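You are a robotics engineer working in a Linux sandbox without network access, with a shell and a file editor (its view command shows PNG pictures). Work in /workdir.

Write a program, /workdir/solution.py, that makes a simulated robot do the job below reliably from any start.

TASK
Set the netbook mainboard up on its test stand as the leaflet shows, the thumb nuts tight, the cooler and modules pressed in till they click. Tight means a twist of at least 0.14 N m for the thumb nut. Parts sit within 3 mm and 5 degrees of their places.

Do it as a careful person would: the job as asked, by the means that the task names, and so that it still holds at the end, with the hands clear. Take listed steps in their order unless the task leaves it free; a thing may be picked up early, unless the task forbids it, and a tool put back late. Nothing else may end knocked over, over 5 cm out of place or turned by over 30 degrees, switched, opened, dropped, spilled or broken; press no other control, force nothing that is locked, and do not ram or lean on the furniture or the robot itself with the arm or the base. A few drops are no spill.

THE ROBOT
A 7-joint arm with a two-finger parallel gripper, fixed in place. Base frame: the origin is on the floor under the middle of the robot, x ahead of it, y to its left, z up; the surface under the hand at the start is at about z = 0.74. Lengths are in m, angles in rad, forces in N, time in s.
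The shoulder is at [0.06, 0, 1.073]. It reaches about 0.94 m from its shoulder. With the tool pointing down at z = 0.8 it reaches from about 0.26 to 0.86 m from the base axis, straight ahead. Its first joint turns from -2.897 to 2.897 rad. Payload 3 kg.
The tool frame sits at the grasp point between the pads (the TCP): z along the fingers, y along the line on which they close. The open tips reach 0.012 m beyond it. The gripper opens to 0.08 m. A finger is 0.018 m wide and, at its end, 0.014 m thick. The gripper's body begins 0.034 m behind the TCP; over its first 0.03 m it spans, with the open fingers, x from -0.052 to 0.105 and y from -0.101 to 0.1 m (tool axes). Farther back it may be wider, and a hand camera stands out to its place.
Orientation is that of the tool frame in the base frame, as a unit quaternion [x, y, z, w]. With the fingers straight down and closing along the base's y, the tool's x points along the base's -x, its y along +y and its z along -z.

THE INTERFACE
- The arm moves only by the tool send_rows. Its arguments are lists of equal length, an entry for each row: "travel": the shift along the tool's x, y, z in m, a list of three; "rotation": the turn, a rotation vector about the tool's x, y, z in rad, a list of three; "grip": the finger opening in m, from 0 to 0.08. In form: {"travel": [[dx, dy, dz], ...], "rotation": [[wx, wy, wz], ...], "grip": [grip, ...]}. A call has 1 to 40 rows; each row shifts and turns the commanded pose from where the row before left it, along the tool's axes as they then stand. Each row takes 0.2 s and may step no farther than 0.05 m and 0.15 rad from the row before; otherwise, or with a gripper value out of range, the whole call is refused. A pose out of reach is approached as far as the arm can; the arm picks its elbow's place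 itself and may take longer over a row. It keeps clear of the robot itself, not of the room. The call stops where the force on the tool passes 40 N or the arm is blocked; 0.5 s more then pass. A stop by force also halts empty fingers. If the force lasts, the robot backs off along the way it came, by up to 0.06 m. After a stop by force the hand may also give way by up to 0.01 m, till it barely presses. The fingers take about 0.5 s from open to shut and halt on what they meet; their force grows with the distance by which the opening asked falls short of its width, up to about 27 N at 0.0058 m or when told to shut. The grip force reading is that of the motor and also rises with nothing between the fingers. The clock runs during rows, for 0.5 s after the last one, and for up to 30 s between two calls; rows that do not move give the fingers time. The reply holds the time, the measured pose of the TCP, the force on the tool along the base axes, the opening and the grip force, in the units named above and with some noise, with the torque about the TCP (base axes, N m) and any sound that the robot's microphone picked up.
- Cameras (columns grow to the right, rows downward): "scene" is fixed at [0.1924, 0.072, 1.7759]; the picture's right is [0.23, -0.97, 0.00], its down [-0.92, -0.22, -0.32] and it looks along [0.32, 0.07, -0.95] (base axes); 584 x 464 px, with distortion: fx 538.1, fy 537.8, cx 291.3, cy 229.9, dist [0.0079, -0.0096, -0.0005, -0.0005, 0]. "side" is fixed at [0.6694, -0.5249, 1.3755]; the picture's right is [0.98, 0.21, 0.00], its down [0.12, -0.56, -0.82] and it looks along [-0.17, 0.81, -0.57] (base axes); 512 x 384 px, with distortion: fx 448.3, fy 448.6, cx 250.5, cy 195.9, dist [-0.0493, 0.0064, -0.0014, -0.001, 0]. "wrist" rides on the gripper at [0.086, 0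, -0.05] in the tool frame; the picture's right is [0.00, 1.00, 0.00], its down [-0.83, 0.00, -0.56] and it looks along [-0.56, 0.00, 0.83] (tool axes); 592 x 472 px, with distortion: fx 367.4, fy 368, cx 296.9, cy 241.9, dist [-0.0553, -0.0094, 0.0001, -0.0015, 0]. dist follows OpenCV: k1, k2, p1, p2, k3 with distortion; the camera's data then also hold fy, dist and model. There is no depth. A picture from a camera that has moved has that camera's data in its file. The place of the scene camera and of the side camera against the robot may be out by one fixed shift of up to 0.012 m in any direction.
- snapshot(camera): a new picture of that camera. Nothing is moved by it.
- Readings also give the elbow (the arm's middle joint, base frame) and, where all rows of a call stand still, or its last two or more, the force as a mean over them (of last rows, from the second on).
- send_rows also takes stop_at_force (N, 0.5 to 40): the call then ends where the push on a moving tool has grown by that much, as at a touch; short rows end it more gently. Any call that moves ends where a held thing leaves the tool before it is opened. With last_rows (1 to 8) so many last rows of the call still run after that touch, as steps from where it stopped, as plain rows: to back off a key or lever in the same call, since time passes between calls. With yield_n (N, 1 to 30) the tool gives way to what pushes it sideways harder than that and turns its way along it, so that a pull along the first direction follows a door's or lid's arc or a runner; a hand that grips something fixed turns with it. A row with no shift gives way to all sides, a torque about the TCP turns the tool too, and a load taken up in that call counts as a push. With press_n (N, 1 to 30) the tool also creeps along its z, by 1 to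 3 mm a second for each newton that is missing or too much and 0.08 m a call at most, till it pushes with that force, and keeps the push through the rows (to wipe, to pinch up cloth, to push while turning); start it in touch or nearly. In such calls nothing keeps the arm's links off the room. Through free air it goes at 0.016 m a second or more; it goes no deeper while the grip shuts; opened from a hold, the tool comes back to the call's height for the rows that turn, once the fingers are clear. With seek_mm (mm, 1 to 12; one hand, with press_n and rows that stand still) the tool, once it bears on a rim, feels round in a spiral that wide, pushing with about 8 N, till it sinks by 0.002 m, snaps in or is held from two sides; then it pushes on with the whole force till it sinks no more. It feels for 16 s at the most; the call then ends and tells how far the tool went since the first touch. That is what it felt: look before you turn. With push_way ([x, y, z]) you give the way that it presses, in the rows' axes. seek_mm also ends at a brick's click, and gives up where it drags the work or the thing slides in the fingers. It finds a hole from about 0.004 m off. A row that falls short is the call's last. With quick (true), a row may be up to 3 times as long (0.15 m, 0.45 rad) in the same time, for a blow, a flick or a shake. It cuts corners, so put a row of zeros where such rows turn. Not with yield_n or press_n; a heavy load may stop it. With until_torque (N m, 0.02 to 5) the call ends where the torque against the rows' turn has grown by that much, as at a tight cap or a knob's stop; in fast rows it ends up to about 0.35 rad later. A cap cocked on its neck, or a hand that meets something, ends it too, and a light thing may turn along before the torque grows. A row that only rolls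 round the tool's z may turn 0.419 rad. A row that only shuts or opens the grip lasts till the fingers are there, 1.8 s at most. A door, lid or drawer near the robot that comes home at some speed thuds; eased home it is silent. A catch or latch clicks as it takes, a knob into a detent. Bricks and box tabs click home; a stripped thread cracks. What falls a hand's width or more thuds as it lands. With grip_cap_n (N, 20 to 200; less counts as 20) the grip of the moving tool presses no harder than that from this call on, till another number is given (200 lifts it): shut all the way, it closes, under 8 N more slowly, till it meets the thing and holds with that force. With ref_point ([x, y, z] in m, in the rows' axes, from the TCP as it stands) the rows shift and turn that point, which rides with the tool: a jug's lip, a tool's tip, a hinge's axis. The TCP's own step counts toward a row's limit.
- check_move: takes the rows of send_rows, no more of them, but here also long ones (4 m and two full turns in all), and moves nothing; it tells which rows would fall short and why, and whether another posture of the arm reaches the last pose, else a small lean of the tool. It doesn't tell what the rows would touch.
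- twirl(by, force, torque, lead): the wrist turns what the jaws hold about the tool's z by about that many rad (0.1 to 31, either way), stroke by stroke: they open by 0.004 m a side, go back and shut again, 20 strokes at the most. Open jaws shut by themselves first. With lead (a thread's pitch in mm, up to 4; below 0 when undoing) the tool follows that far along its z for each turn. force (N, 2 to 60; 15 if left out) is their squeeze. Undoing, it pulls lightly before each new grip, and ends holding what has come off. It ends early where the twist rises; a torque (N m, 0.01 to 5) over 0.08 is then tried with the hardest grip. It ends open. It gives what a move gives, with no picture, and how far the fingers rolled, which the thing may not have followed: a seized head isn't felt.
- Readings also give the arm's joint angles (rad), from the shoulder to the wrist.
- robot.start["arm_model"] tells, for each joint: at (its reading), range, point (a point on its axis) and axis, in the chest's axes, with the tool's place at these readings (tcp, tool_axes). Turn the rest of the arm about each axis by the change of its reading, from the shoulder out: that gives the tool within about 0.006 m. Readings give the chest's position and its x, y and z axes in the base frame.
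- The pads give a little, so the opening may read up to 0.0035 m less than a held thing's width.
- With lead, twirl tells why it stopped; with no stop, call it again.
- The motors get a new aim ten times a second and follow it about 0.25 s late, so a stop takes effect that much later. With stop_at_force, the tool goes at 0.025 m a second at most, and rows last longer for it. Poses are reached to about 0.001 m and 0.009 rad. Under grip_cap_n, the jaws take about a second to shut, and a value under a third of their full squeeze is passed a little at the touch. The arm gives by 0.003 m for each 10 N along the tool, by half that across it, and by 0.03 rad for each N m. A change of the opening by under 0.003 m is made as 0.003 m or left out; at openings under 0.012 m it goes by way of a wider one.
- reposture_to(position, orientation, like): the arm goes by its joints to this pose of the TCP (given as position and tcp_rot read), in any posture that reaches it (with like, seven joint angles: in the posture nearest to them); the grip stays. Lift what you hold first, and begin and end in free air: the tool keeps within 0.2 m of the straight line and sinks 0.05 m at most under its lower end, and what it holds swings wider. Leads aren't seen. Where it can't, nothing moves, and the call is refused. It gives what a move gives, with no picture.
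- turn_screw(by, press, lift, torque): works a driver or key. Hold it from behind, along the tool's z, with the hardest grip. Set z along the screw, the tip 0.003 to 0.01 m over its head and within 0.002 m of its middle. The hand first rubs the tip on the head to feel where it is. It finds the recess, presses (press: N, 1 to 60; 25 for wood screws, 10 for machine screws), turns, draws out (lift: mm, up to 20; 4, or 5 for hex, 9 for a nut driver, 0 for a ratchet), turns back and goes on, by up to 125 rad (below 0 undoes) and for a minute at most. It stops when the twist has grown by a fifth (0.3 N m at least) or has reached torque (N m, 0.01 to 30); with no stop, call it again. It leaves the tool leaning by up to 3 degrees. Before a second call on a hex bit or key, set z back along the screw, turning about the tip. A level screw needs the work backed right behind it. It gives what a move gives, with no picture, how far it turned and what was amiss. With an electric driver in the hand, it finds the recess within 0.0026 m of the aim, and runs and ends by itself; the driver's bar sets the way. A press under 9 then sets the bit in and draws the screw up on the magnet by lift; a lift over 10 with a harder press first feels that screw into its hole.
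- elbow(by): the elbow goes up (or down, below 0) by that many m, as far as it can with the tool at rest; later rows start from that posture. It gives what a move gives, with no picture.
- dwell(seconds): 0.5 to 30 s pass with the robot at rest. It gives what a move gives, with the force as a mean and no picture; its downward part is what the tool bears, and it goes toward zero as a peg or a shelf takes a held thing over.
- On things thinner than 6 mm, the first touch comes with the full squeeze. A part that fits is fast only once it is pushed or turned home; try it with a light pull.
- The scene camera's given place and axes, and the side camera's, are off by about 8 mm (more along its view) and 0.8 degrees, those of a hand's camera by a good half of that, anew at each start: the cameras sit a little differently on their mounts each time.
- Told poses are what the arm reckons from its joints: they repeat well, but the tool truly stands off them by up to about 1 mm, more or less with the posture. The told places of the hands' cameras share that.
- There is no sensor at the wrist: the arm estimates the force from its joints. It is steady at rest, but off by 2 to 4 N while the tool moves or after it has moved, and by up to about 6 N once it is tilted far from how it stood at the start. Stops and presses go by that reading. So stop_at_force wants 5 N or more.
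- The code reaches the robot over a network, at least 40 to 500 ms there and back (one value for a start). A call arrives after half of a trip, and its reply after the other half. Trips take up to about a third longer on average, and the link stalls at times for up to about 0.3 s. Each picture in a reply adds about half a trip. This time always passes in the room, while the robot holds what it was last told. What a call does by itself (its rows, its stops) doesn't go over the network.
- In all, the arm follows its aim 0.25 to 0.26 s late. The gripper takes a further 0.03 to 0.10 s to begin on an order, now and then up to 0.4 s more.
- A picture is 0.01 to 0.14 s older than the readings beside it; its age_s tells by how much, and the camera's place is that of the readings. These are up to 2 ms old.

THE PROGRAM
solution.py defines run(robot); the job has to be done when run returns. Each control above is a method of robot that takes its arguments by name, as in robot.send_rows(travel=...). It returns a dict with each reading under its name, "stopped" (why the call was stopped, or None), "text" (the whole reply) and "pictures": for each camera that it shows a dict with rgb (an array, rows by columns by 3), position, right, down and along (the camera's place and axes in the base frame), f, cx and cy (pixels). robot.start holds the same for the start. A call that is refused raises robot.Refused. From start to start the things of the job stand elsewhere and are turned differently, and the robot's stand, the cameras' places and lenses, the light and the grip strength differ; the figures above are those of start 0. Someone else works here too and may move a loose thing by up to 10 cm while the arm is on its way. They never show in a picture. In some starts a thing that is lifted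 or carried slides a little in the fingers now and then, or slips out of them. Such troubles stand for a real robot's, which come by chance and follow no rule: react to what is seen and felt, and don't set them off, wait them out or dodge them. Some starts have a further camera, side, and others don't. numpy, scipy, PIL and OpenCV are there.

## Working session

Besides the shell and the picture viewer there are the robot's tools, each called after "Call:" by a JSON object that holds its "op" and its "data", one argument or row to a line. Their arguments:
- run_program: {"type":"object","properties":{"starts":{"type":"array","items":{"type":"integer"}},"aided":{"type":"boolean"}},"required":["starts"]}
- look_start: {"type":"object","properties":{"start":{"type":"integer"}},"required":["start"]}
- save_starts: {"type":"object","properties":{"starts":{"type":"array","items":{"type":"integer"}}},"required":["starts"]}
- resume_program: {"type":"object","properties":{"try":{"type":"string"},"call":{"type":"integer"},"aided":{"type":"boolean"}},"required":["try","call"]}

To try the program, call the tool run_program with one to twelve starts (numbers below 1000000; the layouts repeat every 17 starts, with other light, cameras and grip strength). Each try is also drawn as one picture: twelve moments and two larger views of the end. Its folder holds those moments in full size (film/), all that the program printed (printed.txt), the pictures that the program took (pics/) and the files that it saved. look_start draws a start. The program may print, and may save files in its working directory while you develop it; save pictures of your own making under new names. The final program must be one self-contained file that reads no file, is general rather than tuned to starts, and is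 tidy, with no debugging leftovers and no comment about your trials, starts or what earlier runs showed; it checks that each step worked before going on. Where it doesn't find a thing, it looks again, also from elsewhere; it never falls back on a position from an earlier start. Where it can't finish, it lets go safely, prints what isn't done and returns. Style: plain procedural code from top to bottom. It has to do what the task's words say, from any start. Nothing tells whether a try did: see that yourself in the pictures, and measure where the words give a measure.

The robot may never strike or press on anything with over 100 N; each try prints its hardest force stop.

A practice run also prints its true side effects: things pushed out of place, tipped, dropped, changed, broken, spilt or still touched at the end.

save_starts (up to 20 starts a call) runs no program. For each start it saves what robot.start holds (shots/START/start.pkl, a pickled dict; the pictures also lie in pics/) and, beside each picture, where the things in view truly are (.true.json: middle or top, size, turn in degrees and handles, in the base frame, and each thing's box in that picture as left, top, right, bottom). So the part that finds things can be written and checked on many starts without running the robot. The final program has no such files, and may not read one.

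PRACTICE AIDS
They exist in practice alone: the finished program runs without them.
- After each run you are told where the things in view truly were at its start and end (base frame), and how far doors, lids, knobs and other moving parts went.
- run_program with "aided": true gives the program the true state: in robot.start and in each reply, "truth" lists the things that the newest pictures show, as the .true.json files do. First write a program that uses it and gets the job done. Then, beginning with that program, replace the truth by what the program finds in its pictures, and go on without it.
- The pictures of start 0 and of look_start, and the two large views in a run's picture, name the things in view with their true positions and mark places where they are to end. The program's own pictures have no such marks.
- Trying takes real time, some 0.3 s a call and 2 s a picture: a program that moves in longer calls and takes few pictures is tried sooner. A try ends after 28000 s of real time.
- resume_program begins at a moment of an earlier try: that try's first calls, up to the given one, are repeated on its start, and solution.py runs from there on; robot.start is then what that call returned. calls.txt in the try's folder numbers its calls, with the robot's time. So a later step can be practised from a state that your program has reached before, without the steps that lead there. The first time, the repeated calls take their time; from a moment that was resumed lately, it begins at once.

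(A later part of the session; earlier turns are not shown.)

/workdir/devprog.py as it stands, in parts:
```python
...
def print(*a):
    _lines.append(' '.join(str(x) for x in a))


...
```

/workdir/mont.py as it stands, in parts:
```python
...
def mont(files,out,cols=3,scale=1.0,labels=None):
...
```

```bash
cd /workdir && md5sum solution.py tmp/final_v1.py && ls runs | tail -15 && ls runs/034_start109 runs/034_start109/film && cat mont.py && wc -l solution.py
```

```text
cbfa95e456dd35b8d1db4890a4671bce  solution.py
cbfa95e456dd35b8d1db4890a4671bce  tmp/final_v1.py
033_start96
033_start98
033_start99
034_start109
034_start110
034_start111
034_start112
034_start113
034_start114
034_start115
034_start116
034_start117
034_start118
034_start119
034_start120
runs/034_start109:
calls.txt
film
film.png
pics
printed.txt
solution.py

runs/034_start109/film:
00_0s.png
01_50s.png
02_88s.png
03_158s.png
04_251s.png
05_490s.png
06_700s.png
07_1013s.png
08_1274s.png
09_1587s.png
10_1852s.png
11_2213s.png
import sys,cv2,numpy as np
def mont(files,out,cols=3,scale=1.0,labels=None):
    ims=[cv2.imread(f) if isinstance(f,str) else f for f in files]
    ims=[cv2.resize(i,None,fx=scale,fy=scale,interpolation=cv2.INTER_CUBIC) for i in ims]
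    h=max(i.shape[0] for i in ims);w=max(i.shape[1] for i in ims)
    rows=(len(ims)+cols-1)//cols
    M=np.zeros((rows*h,cols*w,3),np.uint8)
    for k,i in enumerate(ims):
        r,c=divmod(k,cols)
        i=i.copy()
        t=labels[k] if labels else (files[k][-28:] if isinstance(files[k],str) else str(k))
        cv2.putText(i,t,(3,12),0,0.4,(0,255,255),1)
        M[r*h:r*h+i.shape[0],c*w:c*w+i.shape[1]]=i
    cv2.imwrite(out,M)
if __name__=='__main__':
    mont(sys.argv[4:],sys.argv[1],int(sys.argv[2]),float(sys.argv[3]))
1688 solution.py
```

View /workdir/runs/034_start109/film.png

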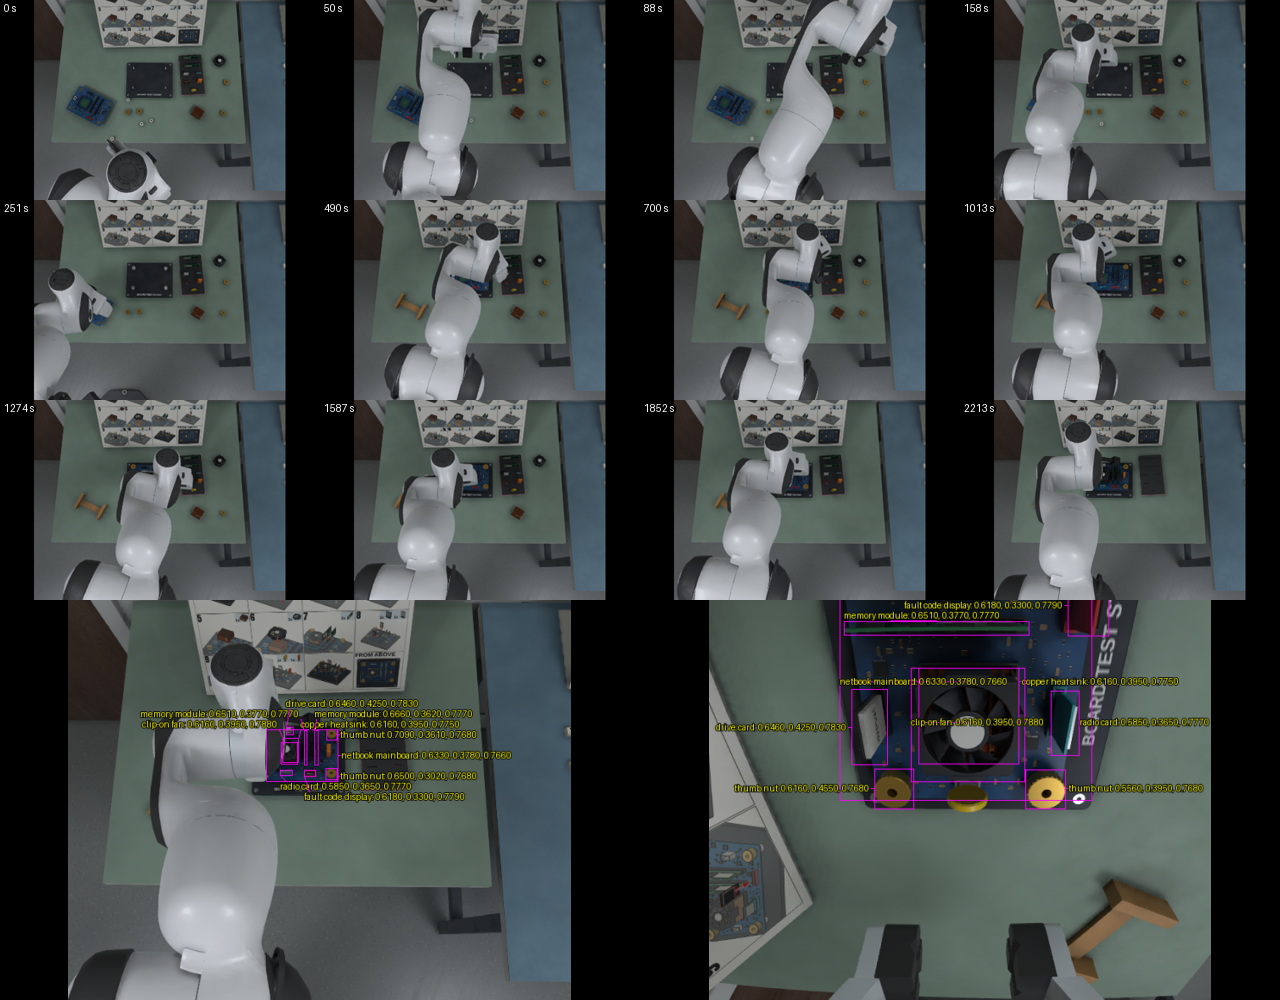

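```bash
cd /workdir && python3 -c "
import cv2,glob
for s in range(109,121):
    f=cv2.imread(f'runs/034_start{s}/film.png'); l=sorted(glob.glob(f'runs/034_start{s}/film/*')); p=sorted(glob.glob(f'runs/034_start{s}/pics/*.png'))
    print(s,f.shape,l[-1],cv2.imread(l[-1]).shape,len(p),p[-3:])
"; for s in $(seq 109 120); do echo == $s; cmp runs/034_start$s/solution.py solution.py; cat runs/034_start$s/printed.txt; done
```

```text
109 (1000, 1280, 3) runs/034_start109/film/11_2213s.png (400, 640, 3) 91 ['runs/034_start109/pics/971_wrist.png', 'runs/034_start109/pics/974_wrist.png', 'runs/034_start109/pics/981_wrist.png']
110 (1000, 1280, 3) runs/034_start110/film/11_1792s.png (400, 640, 3) 87 ['runs/034_start110/pics/837_wrist.png', 'runs/034_start110/pics/841_wrist.png', 'runs/034_start110/pics/845_wrist.png']
111 (1000, 1280, 3) runs/034_start111/film/11_1816s.png (400, 640, 3) 99 ['runs/034_start111/pics/959_wrist.png', 'runs/034_start111/pics/962_wrist.png', 'runs/034_start111/pics/968_wrist.png']
112 (1000, 1280, 3) runs/034_start112/film/11_2124s.png (400, 640, 3) 111 ['runs/034_start112/pics/987_wrist.png', 'runs/034_start112/pics/990_wrist.png', 'runs/034_start112/pics/994_wrist.png']
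113 (1000, 1280, 3) runs/034_start113/film/11_2023s.png (400, 640, 3) 97 ['runs/034_start113/pics/918_wrist.png', 'runs/034_start113/pics/921_wrist.png', 'runs/034_start113/pics/925_wrist.png']
114 (1000, 1280, 3) runs/034_start114/film/11_2533s.png (400, 640, 3) 199 ['runs/034_start114/pics/994_wrist.png', 'runs/034_start114/pics/996_wrist.png', 'runs/034_start114/pics/998_wrist.png']
115 (1000, 1280, 3) runs/034_start115/film/11_1867s.png (400, 640, 3) 88 ['runs/034_start115/pics/907_wrist.png', 'runs/034_start115/pics/910_wrist.png', 'runs/034_start115/pics/914_wrist.png']
116 (1000, 1280, 3) runs/034_start116/film/11_1822s.png (400, 640, 3) 96 ['runs/034_start116/pics/948_wrist.png', 'runs/034_start116/pics/951_wrist.png', 'runs/034_start116/pics/955_wrist.png']
117 (1000, 1280, 3) runs/034_start117/film/11_1859s.png (400, 640, 3) 91 ['runs/034_start117/pics/915_wrist.png', 'runs/034_start117/pics/918_wrist.png', 'runs/034_start117/pics/922_wrist.png']
118 (1000, 1280, 3) runs/034_start118/film/11_2245s.png (400, 640, 3) 98 ['runs/034_start118/pics/976_wrist.png', 'runs/034_start118/pics/979_wrist.png', 'runs/034_start118/pics/984_wrist.png']
119 (1000, 1280, 3) runs/034_start119/film/11_1831s.png (400, 640, 3) 96 ['runs/034_start119/pics/859_wrist.png', 'runs/034_start119/pics/862_wrist.png', 'runs/034_start119/pics/866_wrist.png']
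120 (1000, 1280, 3) runs/034_start120/film/11_1863s.png (400, 640, 3) 88 ['runs/034_start120/pics/929_wrist.png', 'runs/034_start120/pics/932_wrist.png', 'runs/034_start120/pics/936_wrist.png']
== 109
The mainboard is set up.
== 110
The mainboard is set up.
== 111
Trying again: the nut is not home.
The mainboard is set up.
== 112
Trying again: the heat sink is not where it was.
Trying again: the memory module slipped out of the fingers.
The mainboard is set up.
== 113
Trying again: the spacer is not between the fingers.
The mainboard is set up.
== 114
Trying again: the spacer is not between the fingers.
Trying again: the drive card is not home.
Trying again: the drive card slipped out of the fingers.
Trying again: the fingers missed the drive card.
The mainboard is set up.
== 115
The mainboard is set up.
== 116
Trying again: the spacer did not go on.
Trying again: the radio card slipped out of the fingers.
The mainboard is set up.
== 117
The mainboard is set up.
== 118
Trying again: the nut is not home.
The mainboard is set up.
== 119
Trying again: the heat sink is not between the fingers.
The mainboard is set up.
== 120
The mainboard is set up.
```

```bash
cd /workdir && python3 -c "
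import cv2,glob,os
from mont import mont
A=[];B=[];C=[];L=[]
for s in range(109,121):
    f=cv2.imread(f'runs/034_start{s}/film.png')
    A.append(f[600:1000,700:1220]); L.append(str(s))
    p=sorted(glob.glob(f'runs/034_start{s}/pics/*_wrist.png'),key=lambda x:int(os.path.basename(x).split('_')[0]))
    print(s,[os.path.basename(x) for x in p[-5:]])
    B.append(cv2.imread(p[-1])); C.append(cv2.imread(p[-2]))
mont(B[:6],'tmp/endB1.png',3,1.0,L[:6]); mont(B[6:],'tmp/endB2.png',3,1.0,L[6:])
mont(C[:6],'tmp/endC1.png',3,1.0,L[:6]); mont(C[6:],'tmp/endC2.png',3,1.0,L[6:])
"; sed -n '/^def run/,$p' solution.py
```

```text
109 ['940_wrist.png', '946_wrist.png', '971_wrist.png', '974_wrist.png', '981_wrist.png']
110 ['810_wrist.png', '814_wrist.png', '837_wrist.png', '841_wrist.png', '845_wrist.png']
111 ['931_wrist.png', '937_wrist.png', '959_wrist.png', '962_wrist.png', '968_wrist.png']
112 ['990_wrist.png', '994_wrist.png', '1031_wrist.png', '1034_wrist.png', '1038_wrist.png']
113 ['877_wrist.png', '881_wrist.png', '918_wrist.png', '921_wrist.png', '925_wrist.png']
114 ['1277_wrist.png', '1281_wrist.png', '1311_wrist.png', '1314_wrist.png', '1318_wrist.png']
115 ['884_wrist.png', '888_wrist.png', '907_wrist.png', '910_wrist.png', '914_wrist.png']
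116 ['921_wrist.png', '925_wrist.png', '948_wrist.png', '951_wrist.png', '955_wrist.png']
117 ['891_wrist.png', '896_wrist.png', '915_wrist.png', '918_wrist.png', '922_wrist.png']
118 ['1003_wrist.png', '1007_wrist.png', '1036_wrist.png', '1039_wrist.png', '1043_wrist.png']
119 ['821_wrist.png', '825_wrist.png', '859_wrist.png', '862_wrist.png', '866_wrist.png']
120 ['895_wrist.png', '899_wrist.png', '929_wrist.png', '932_wrist.png', '936_wrist.png']
def run(robot):
    job.robot, job.clicked, job.opening, job.eye, job.table = robot, False, 80.0, np.eye(4), TABLE_HEIGHT
    job.things, job.racked, job.colours = [], list(RACK_SLOTS), {}
    job.held, job.missing, job.done = None, None, 0
    note(robot.start)
    job.aim = job.tool
    try:
        assemble()
        print("The mainboard is set up.")
    except Exception as trouble:
        left = ", ".join(step[0] for step in STEPS[job.done:])
        print(f"Not finished: {trouble}. Still to be fitted: {left}.")
    withdraw()
```

View /workdir/tmp/endC1.png

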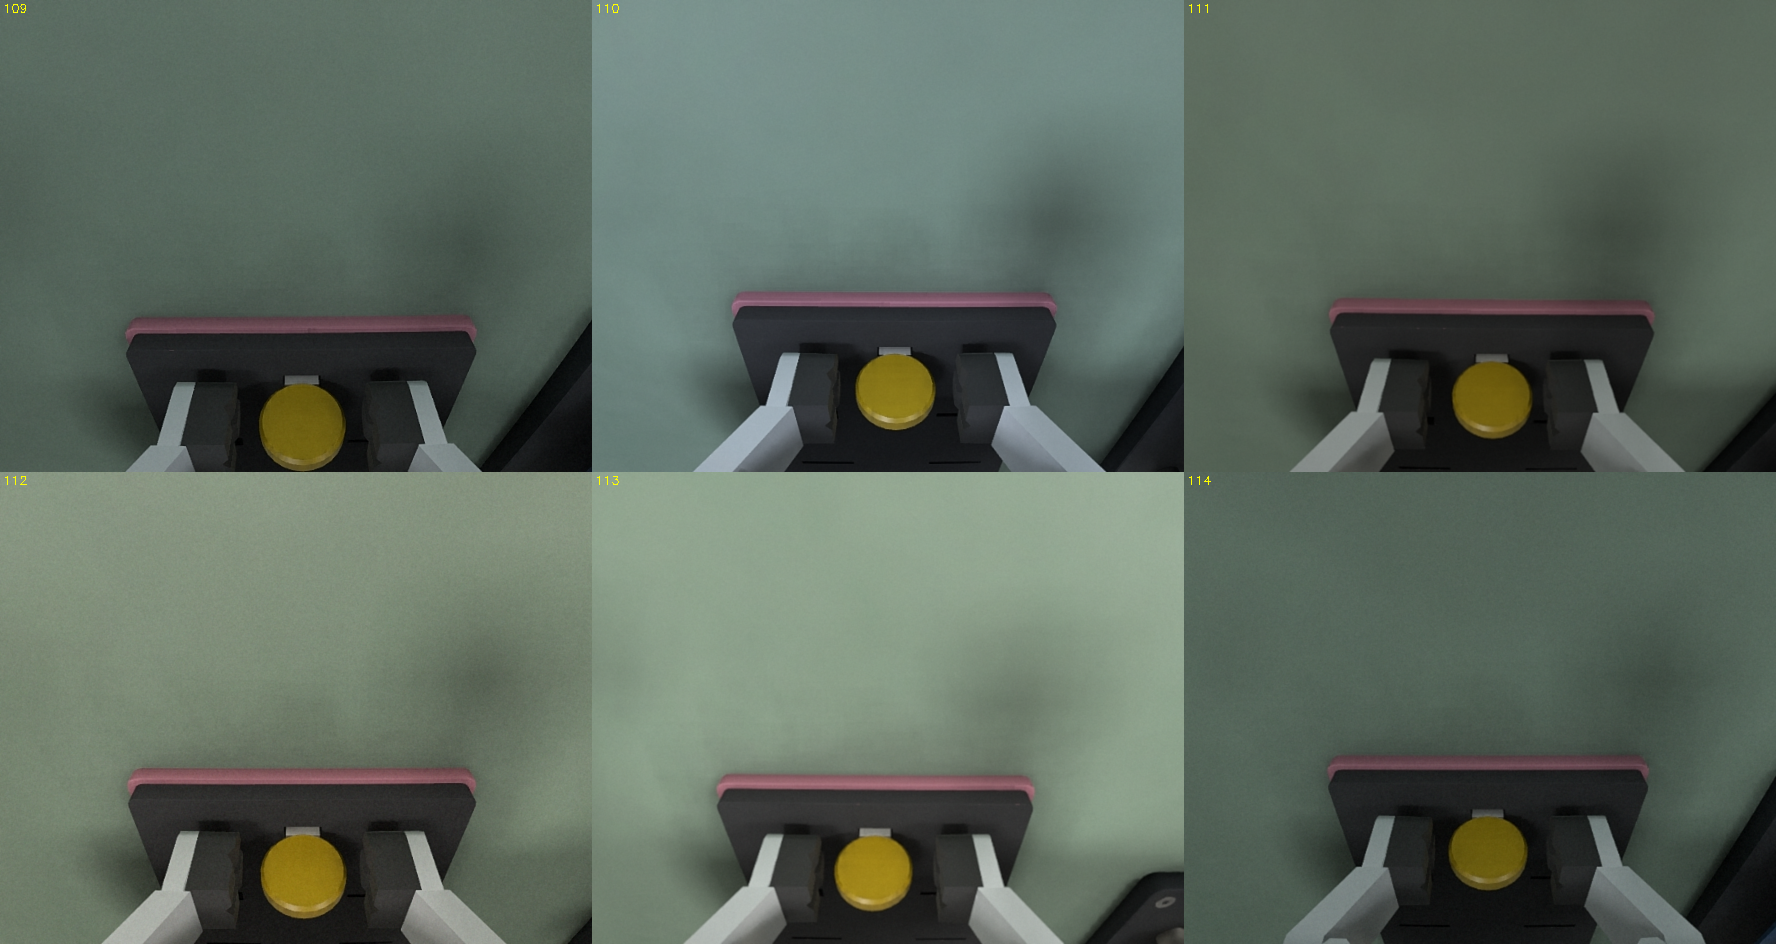

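View /workdir/tmp/endC2.png

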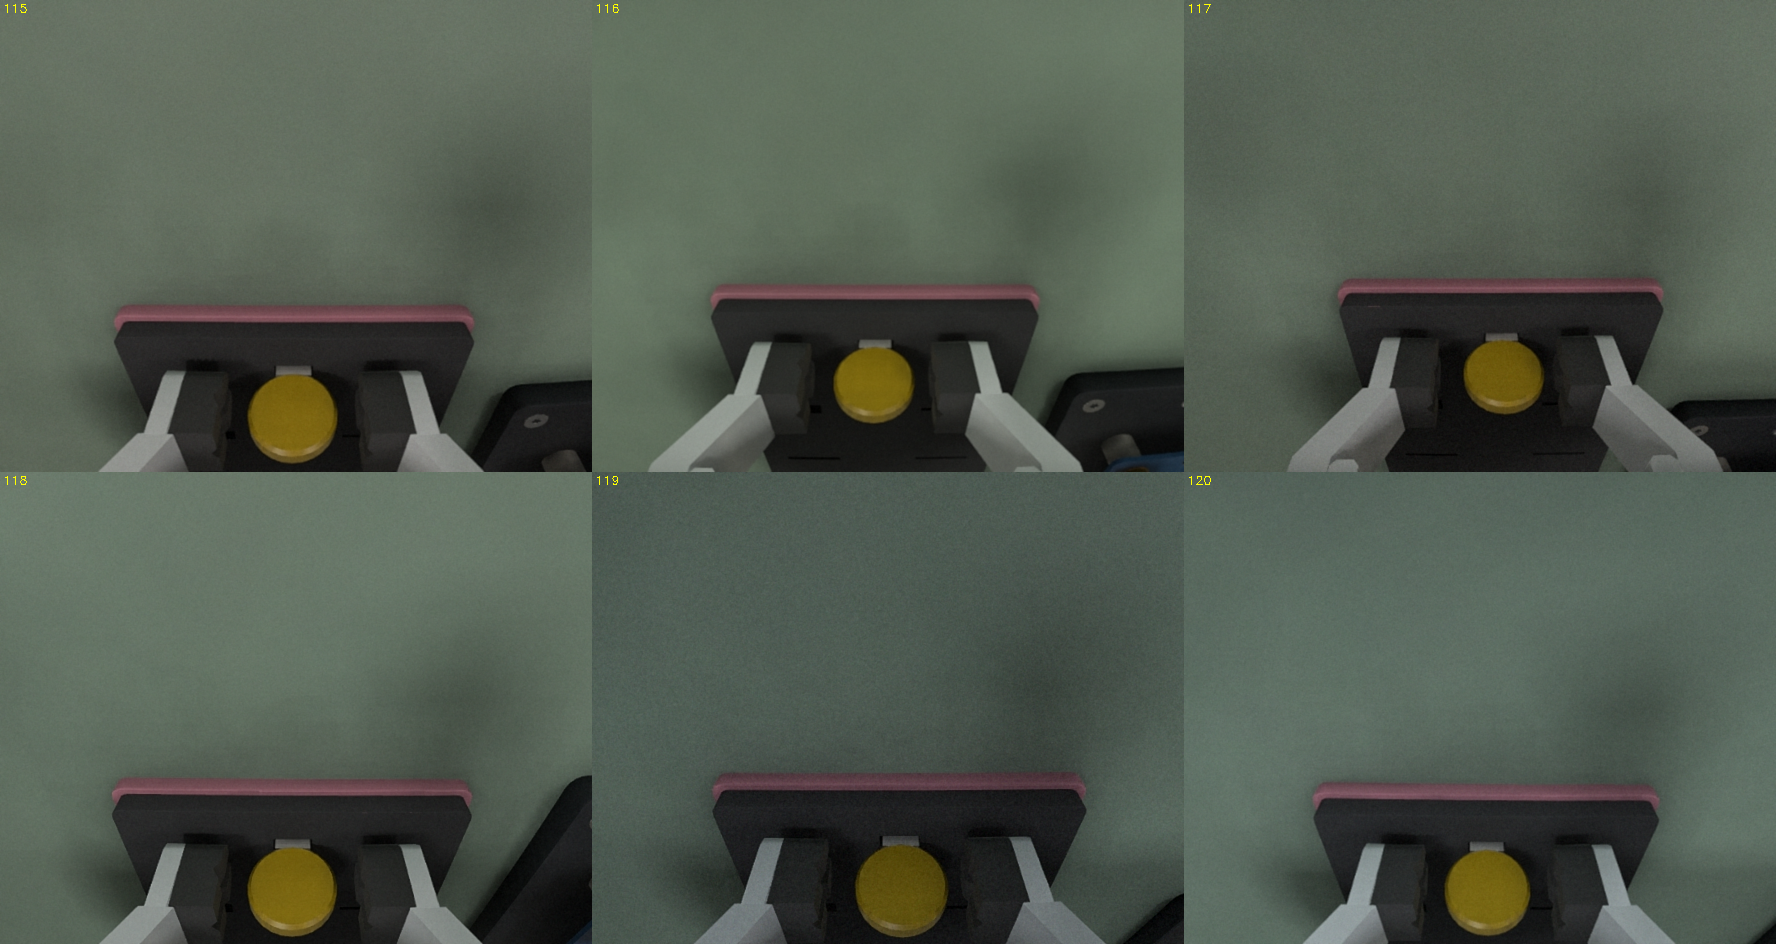

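```bash
cd /workdir && python3 -c "
import cv2,glob,os
from mont import mont
A=[];S=[];L=[];B=[]
for s in range(109,121):
    f=cv2.imread(f'runs/034_start{s}/film.png')
    A.append(f[600:1000,690:1230]); L.append(str(s))
    l=sorted(glob.glob(f'runs/034_start{s}/film/*'))[-1]
    S.append(cv2.imread(l))
mont(A[:6],'tmp/endA1.png',3,1.15,L[:6]); mont(A[6:],'tmp/endA2.png',3,1.15,L[6:])
mont(S,'tmp/endS.png',3,1.0,L)
"; tail -12 runs/034_start109/calls.txt | cut -c1-260; sed -n '/^STEPS/,/^]/p;/^def assemble/,/^def run/p' solution.py
```

```text
941 2198.8 s send_rows
942 2199.9 s send_rows
943 2201.0 s send_rows
944 2202.1 s send_rows
945 2203.2 s send_rows
946 2204.3 s send_rows
947 2205.4 s send_rows
948 2206.5 s send_rows
949 2207.8 s send_rows
950 2210.1 s send_rows
951 2211.3 s send_rows
952 2213.2 s send_rows
STEPS = ([("spacer", frame(x, y, -14), ROUND, 20.4, slide_on, is_seated) for x, y in STUDS[::-1]]
         + [("board", frame(), (0,), 8.4, slide_on, is_seated)]
         + [("nut", frame(x, y), ROUND, 6.5, start_nut, tighten) for x, y in STUDS[::-1]]
         + [(name, place, turns, rim, plug_in, press_home) for name, place, turns, rim in (
             ("heat sink", frame(-24, 0, 1.5), (0, pi), 6.5),
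             ("fan", frame(-24, 0, 18.5), SQUARE, 6),
             ("memory module", frame(14, 12, 0, pi / 2), (0,), 6),
             ("memory module", frame(35, 12, 0, pi / 2), (0,), 6),
             ("drive card", frame(-24, 43), (0,), 6),
             ("radio card", frame(-24, -43), (0,), 6),
             ("fault display", frame(24, -44), (0,), 6),
             ("boot stick", frame(60, 0, 0, pi / 2), (0,), 11),
             ("clock battery", frame(-66, 0, 0, pi / 2), (0,), 6))])


def choose_part(name, seat):
    """The part to use next: one that is already in work, else the first in the rack or the nearest."""
    for turn in (0.0, 1.3, -1.3):
        loose = [thing for thing in job.things if thing.name == name and not thing.fixed]
        if loose:
            return min(loose, key=lambda thing: thing.slot[2] if thing.slot
                       else norm((thing.pose - seat)[:2, 3]) - 1000 * thing.strayed)
        survey(survey_views(turn))
    raise Lost(f"no {name} was found")


def seat_under(thing, seats, rim):
    """The seat that a thing already stands on, if any."""
    for seat in seats:
        off = difference(seat, thing.pose)
        if norm(off[:2]) < 2.5 and off[2] < min(rim, 6.5) and norm(off[3:]) < 0.2:
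            return seat
    return None


def fit_part(name, seats, rim, put_on, secure):
    """Fetches a part and fits it on its seat, looking for it anew whenever something goes wrong.
    Doubts count how often it was on its seat but not home, misses how often it could not be taken."""
    job.clicked, doubts, misses, thing = False, 0, 0, None
    for attempt in range(ATTEMPTS):
        try:
            if job.missing is not None:
                find_again(job.missing, 110)
                if misses >= 2 and name != "board":
                    nudge(job.missing)
                job.missing = None
            thing = job.held or choose_part(name, seats[0])
            seat = seat_under(thing, seats, rim) if doubts < 2 else None
            if seat is None:
                if job.held is None:
                    fetch(thing, seats)
                seat = bring_over(seats)
                job.clicked, doubts, misses = False, 0, 0
                if not put_on(seat, rim):
                    if attempt % 2:
                        set_down(-pitch_in_hand())
                    print(f"Trying again: the {name} did not go on.")
                    continue
            if secure(thing, seat):
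                thing.fixed = True
                return
            print(f"Trying again: the {name} is not home.")
            job.missing, doubts = thing, doubts + 1
        except Slipped as trouble:
            print(f"Trying again: {trouble}.")
            job.missing = hand_over()
        except Trouble as trouble:
            print(f"Trying again: {trouble}.")
            if job.held is None and job.missing is None:
                back_off()
                if thing is not None and thing.strayed:
                    job.missing, misses = thing, misses + 1
                else:
                    survey(survey_views(attempt * 1.3))
    raise Lost(f"the {name} would not go on")


def measure_board():
    """Sees where the board has come to lie, within the play of its holes."""
    views = []
    for turn in (pi / 2, pi):
        travel(hand_pose(job.board[:3, 3] + 90 * UP, heading(job.board) + turn))
        views.append(look())
    pose, fit = refine(views, SHAPES["board"], job.board, (1, 1, 0.1, 0, 0, 0.01))
    if fit > 0.22:
        job.board = pose


def assemble():
def assemble():
    calibrate(find_stand())
    calibrate(find_stand())
    survey(survey_views(0))
    survey(survey_views(0))
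    for name, place, turns, *way in STEPS[job.done:]:
    for name, place, turns, *way in STEPS[job.done:]:
        if name == "heat sink":
        if name == "heat sink":
            measure_board()
            measure_board()
        fit_part(name, [job.board @ place @ frame(yaw=turn) for turn in turns], *way)
        fit_part(name, [job.board @ place @ frame(yaw=turn) for turn in turns], *way)
        job.done += 1
        job.done += 1




def withdraw():
def withdraw():
    """Puts down what is still held and takes the hand away."""
    """Puts down what is still held and takes the hand away."""
    try:
    try:
        if job.held is not None:
        if job.held is not None:
            set_down(-pitch_in_hand())
            set_down(-pitch_in_hand())
    except Exception:
    except Exception:
        job.held = None
        job.held = None
    back_off()
    back_off()
    move(raised(job.aim, job.table + 120), 8)
    move(raised(job.aim, job.table + 120), 8)




def run(robot):
def run(robot):
    job.robot, job.clicked, job.opening, job.eye, job.table = robot, False, 80.0, np.eye(4), TABLE_HEIGHT
    job.things, job.racked, job.colours = [], list(RACK_SLOTS), {}
    job.held, job.missing, job.done = None, None, 0
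    note(robot.start)
    job.aim = job.tool
    try:
        assemble()
        print("The mainboard is set up.")
    except Exception as trouble:
        left = ", ".join(step[0] for step in STEPS[job.done:])
        print(f"Not finished: {trouble}. Still to be fitted: {left}.")
    withdraw()
```

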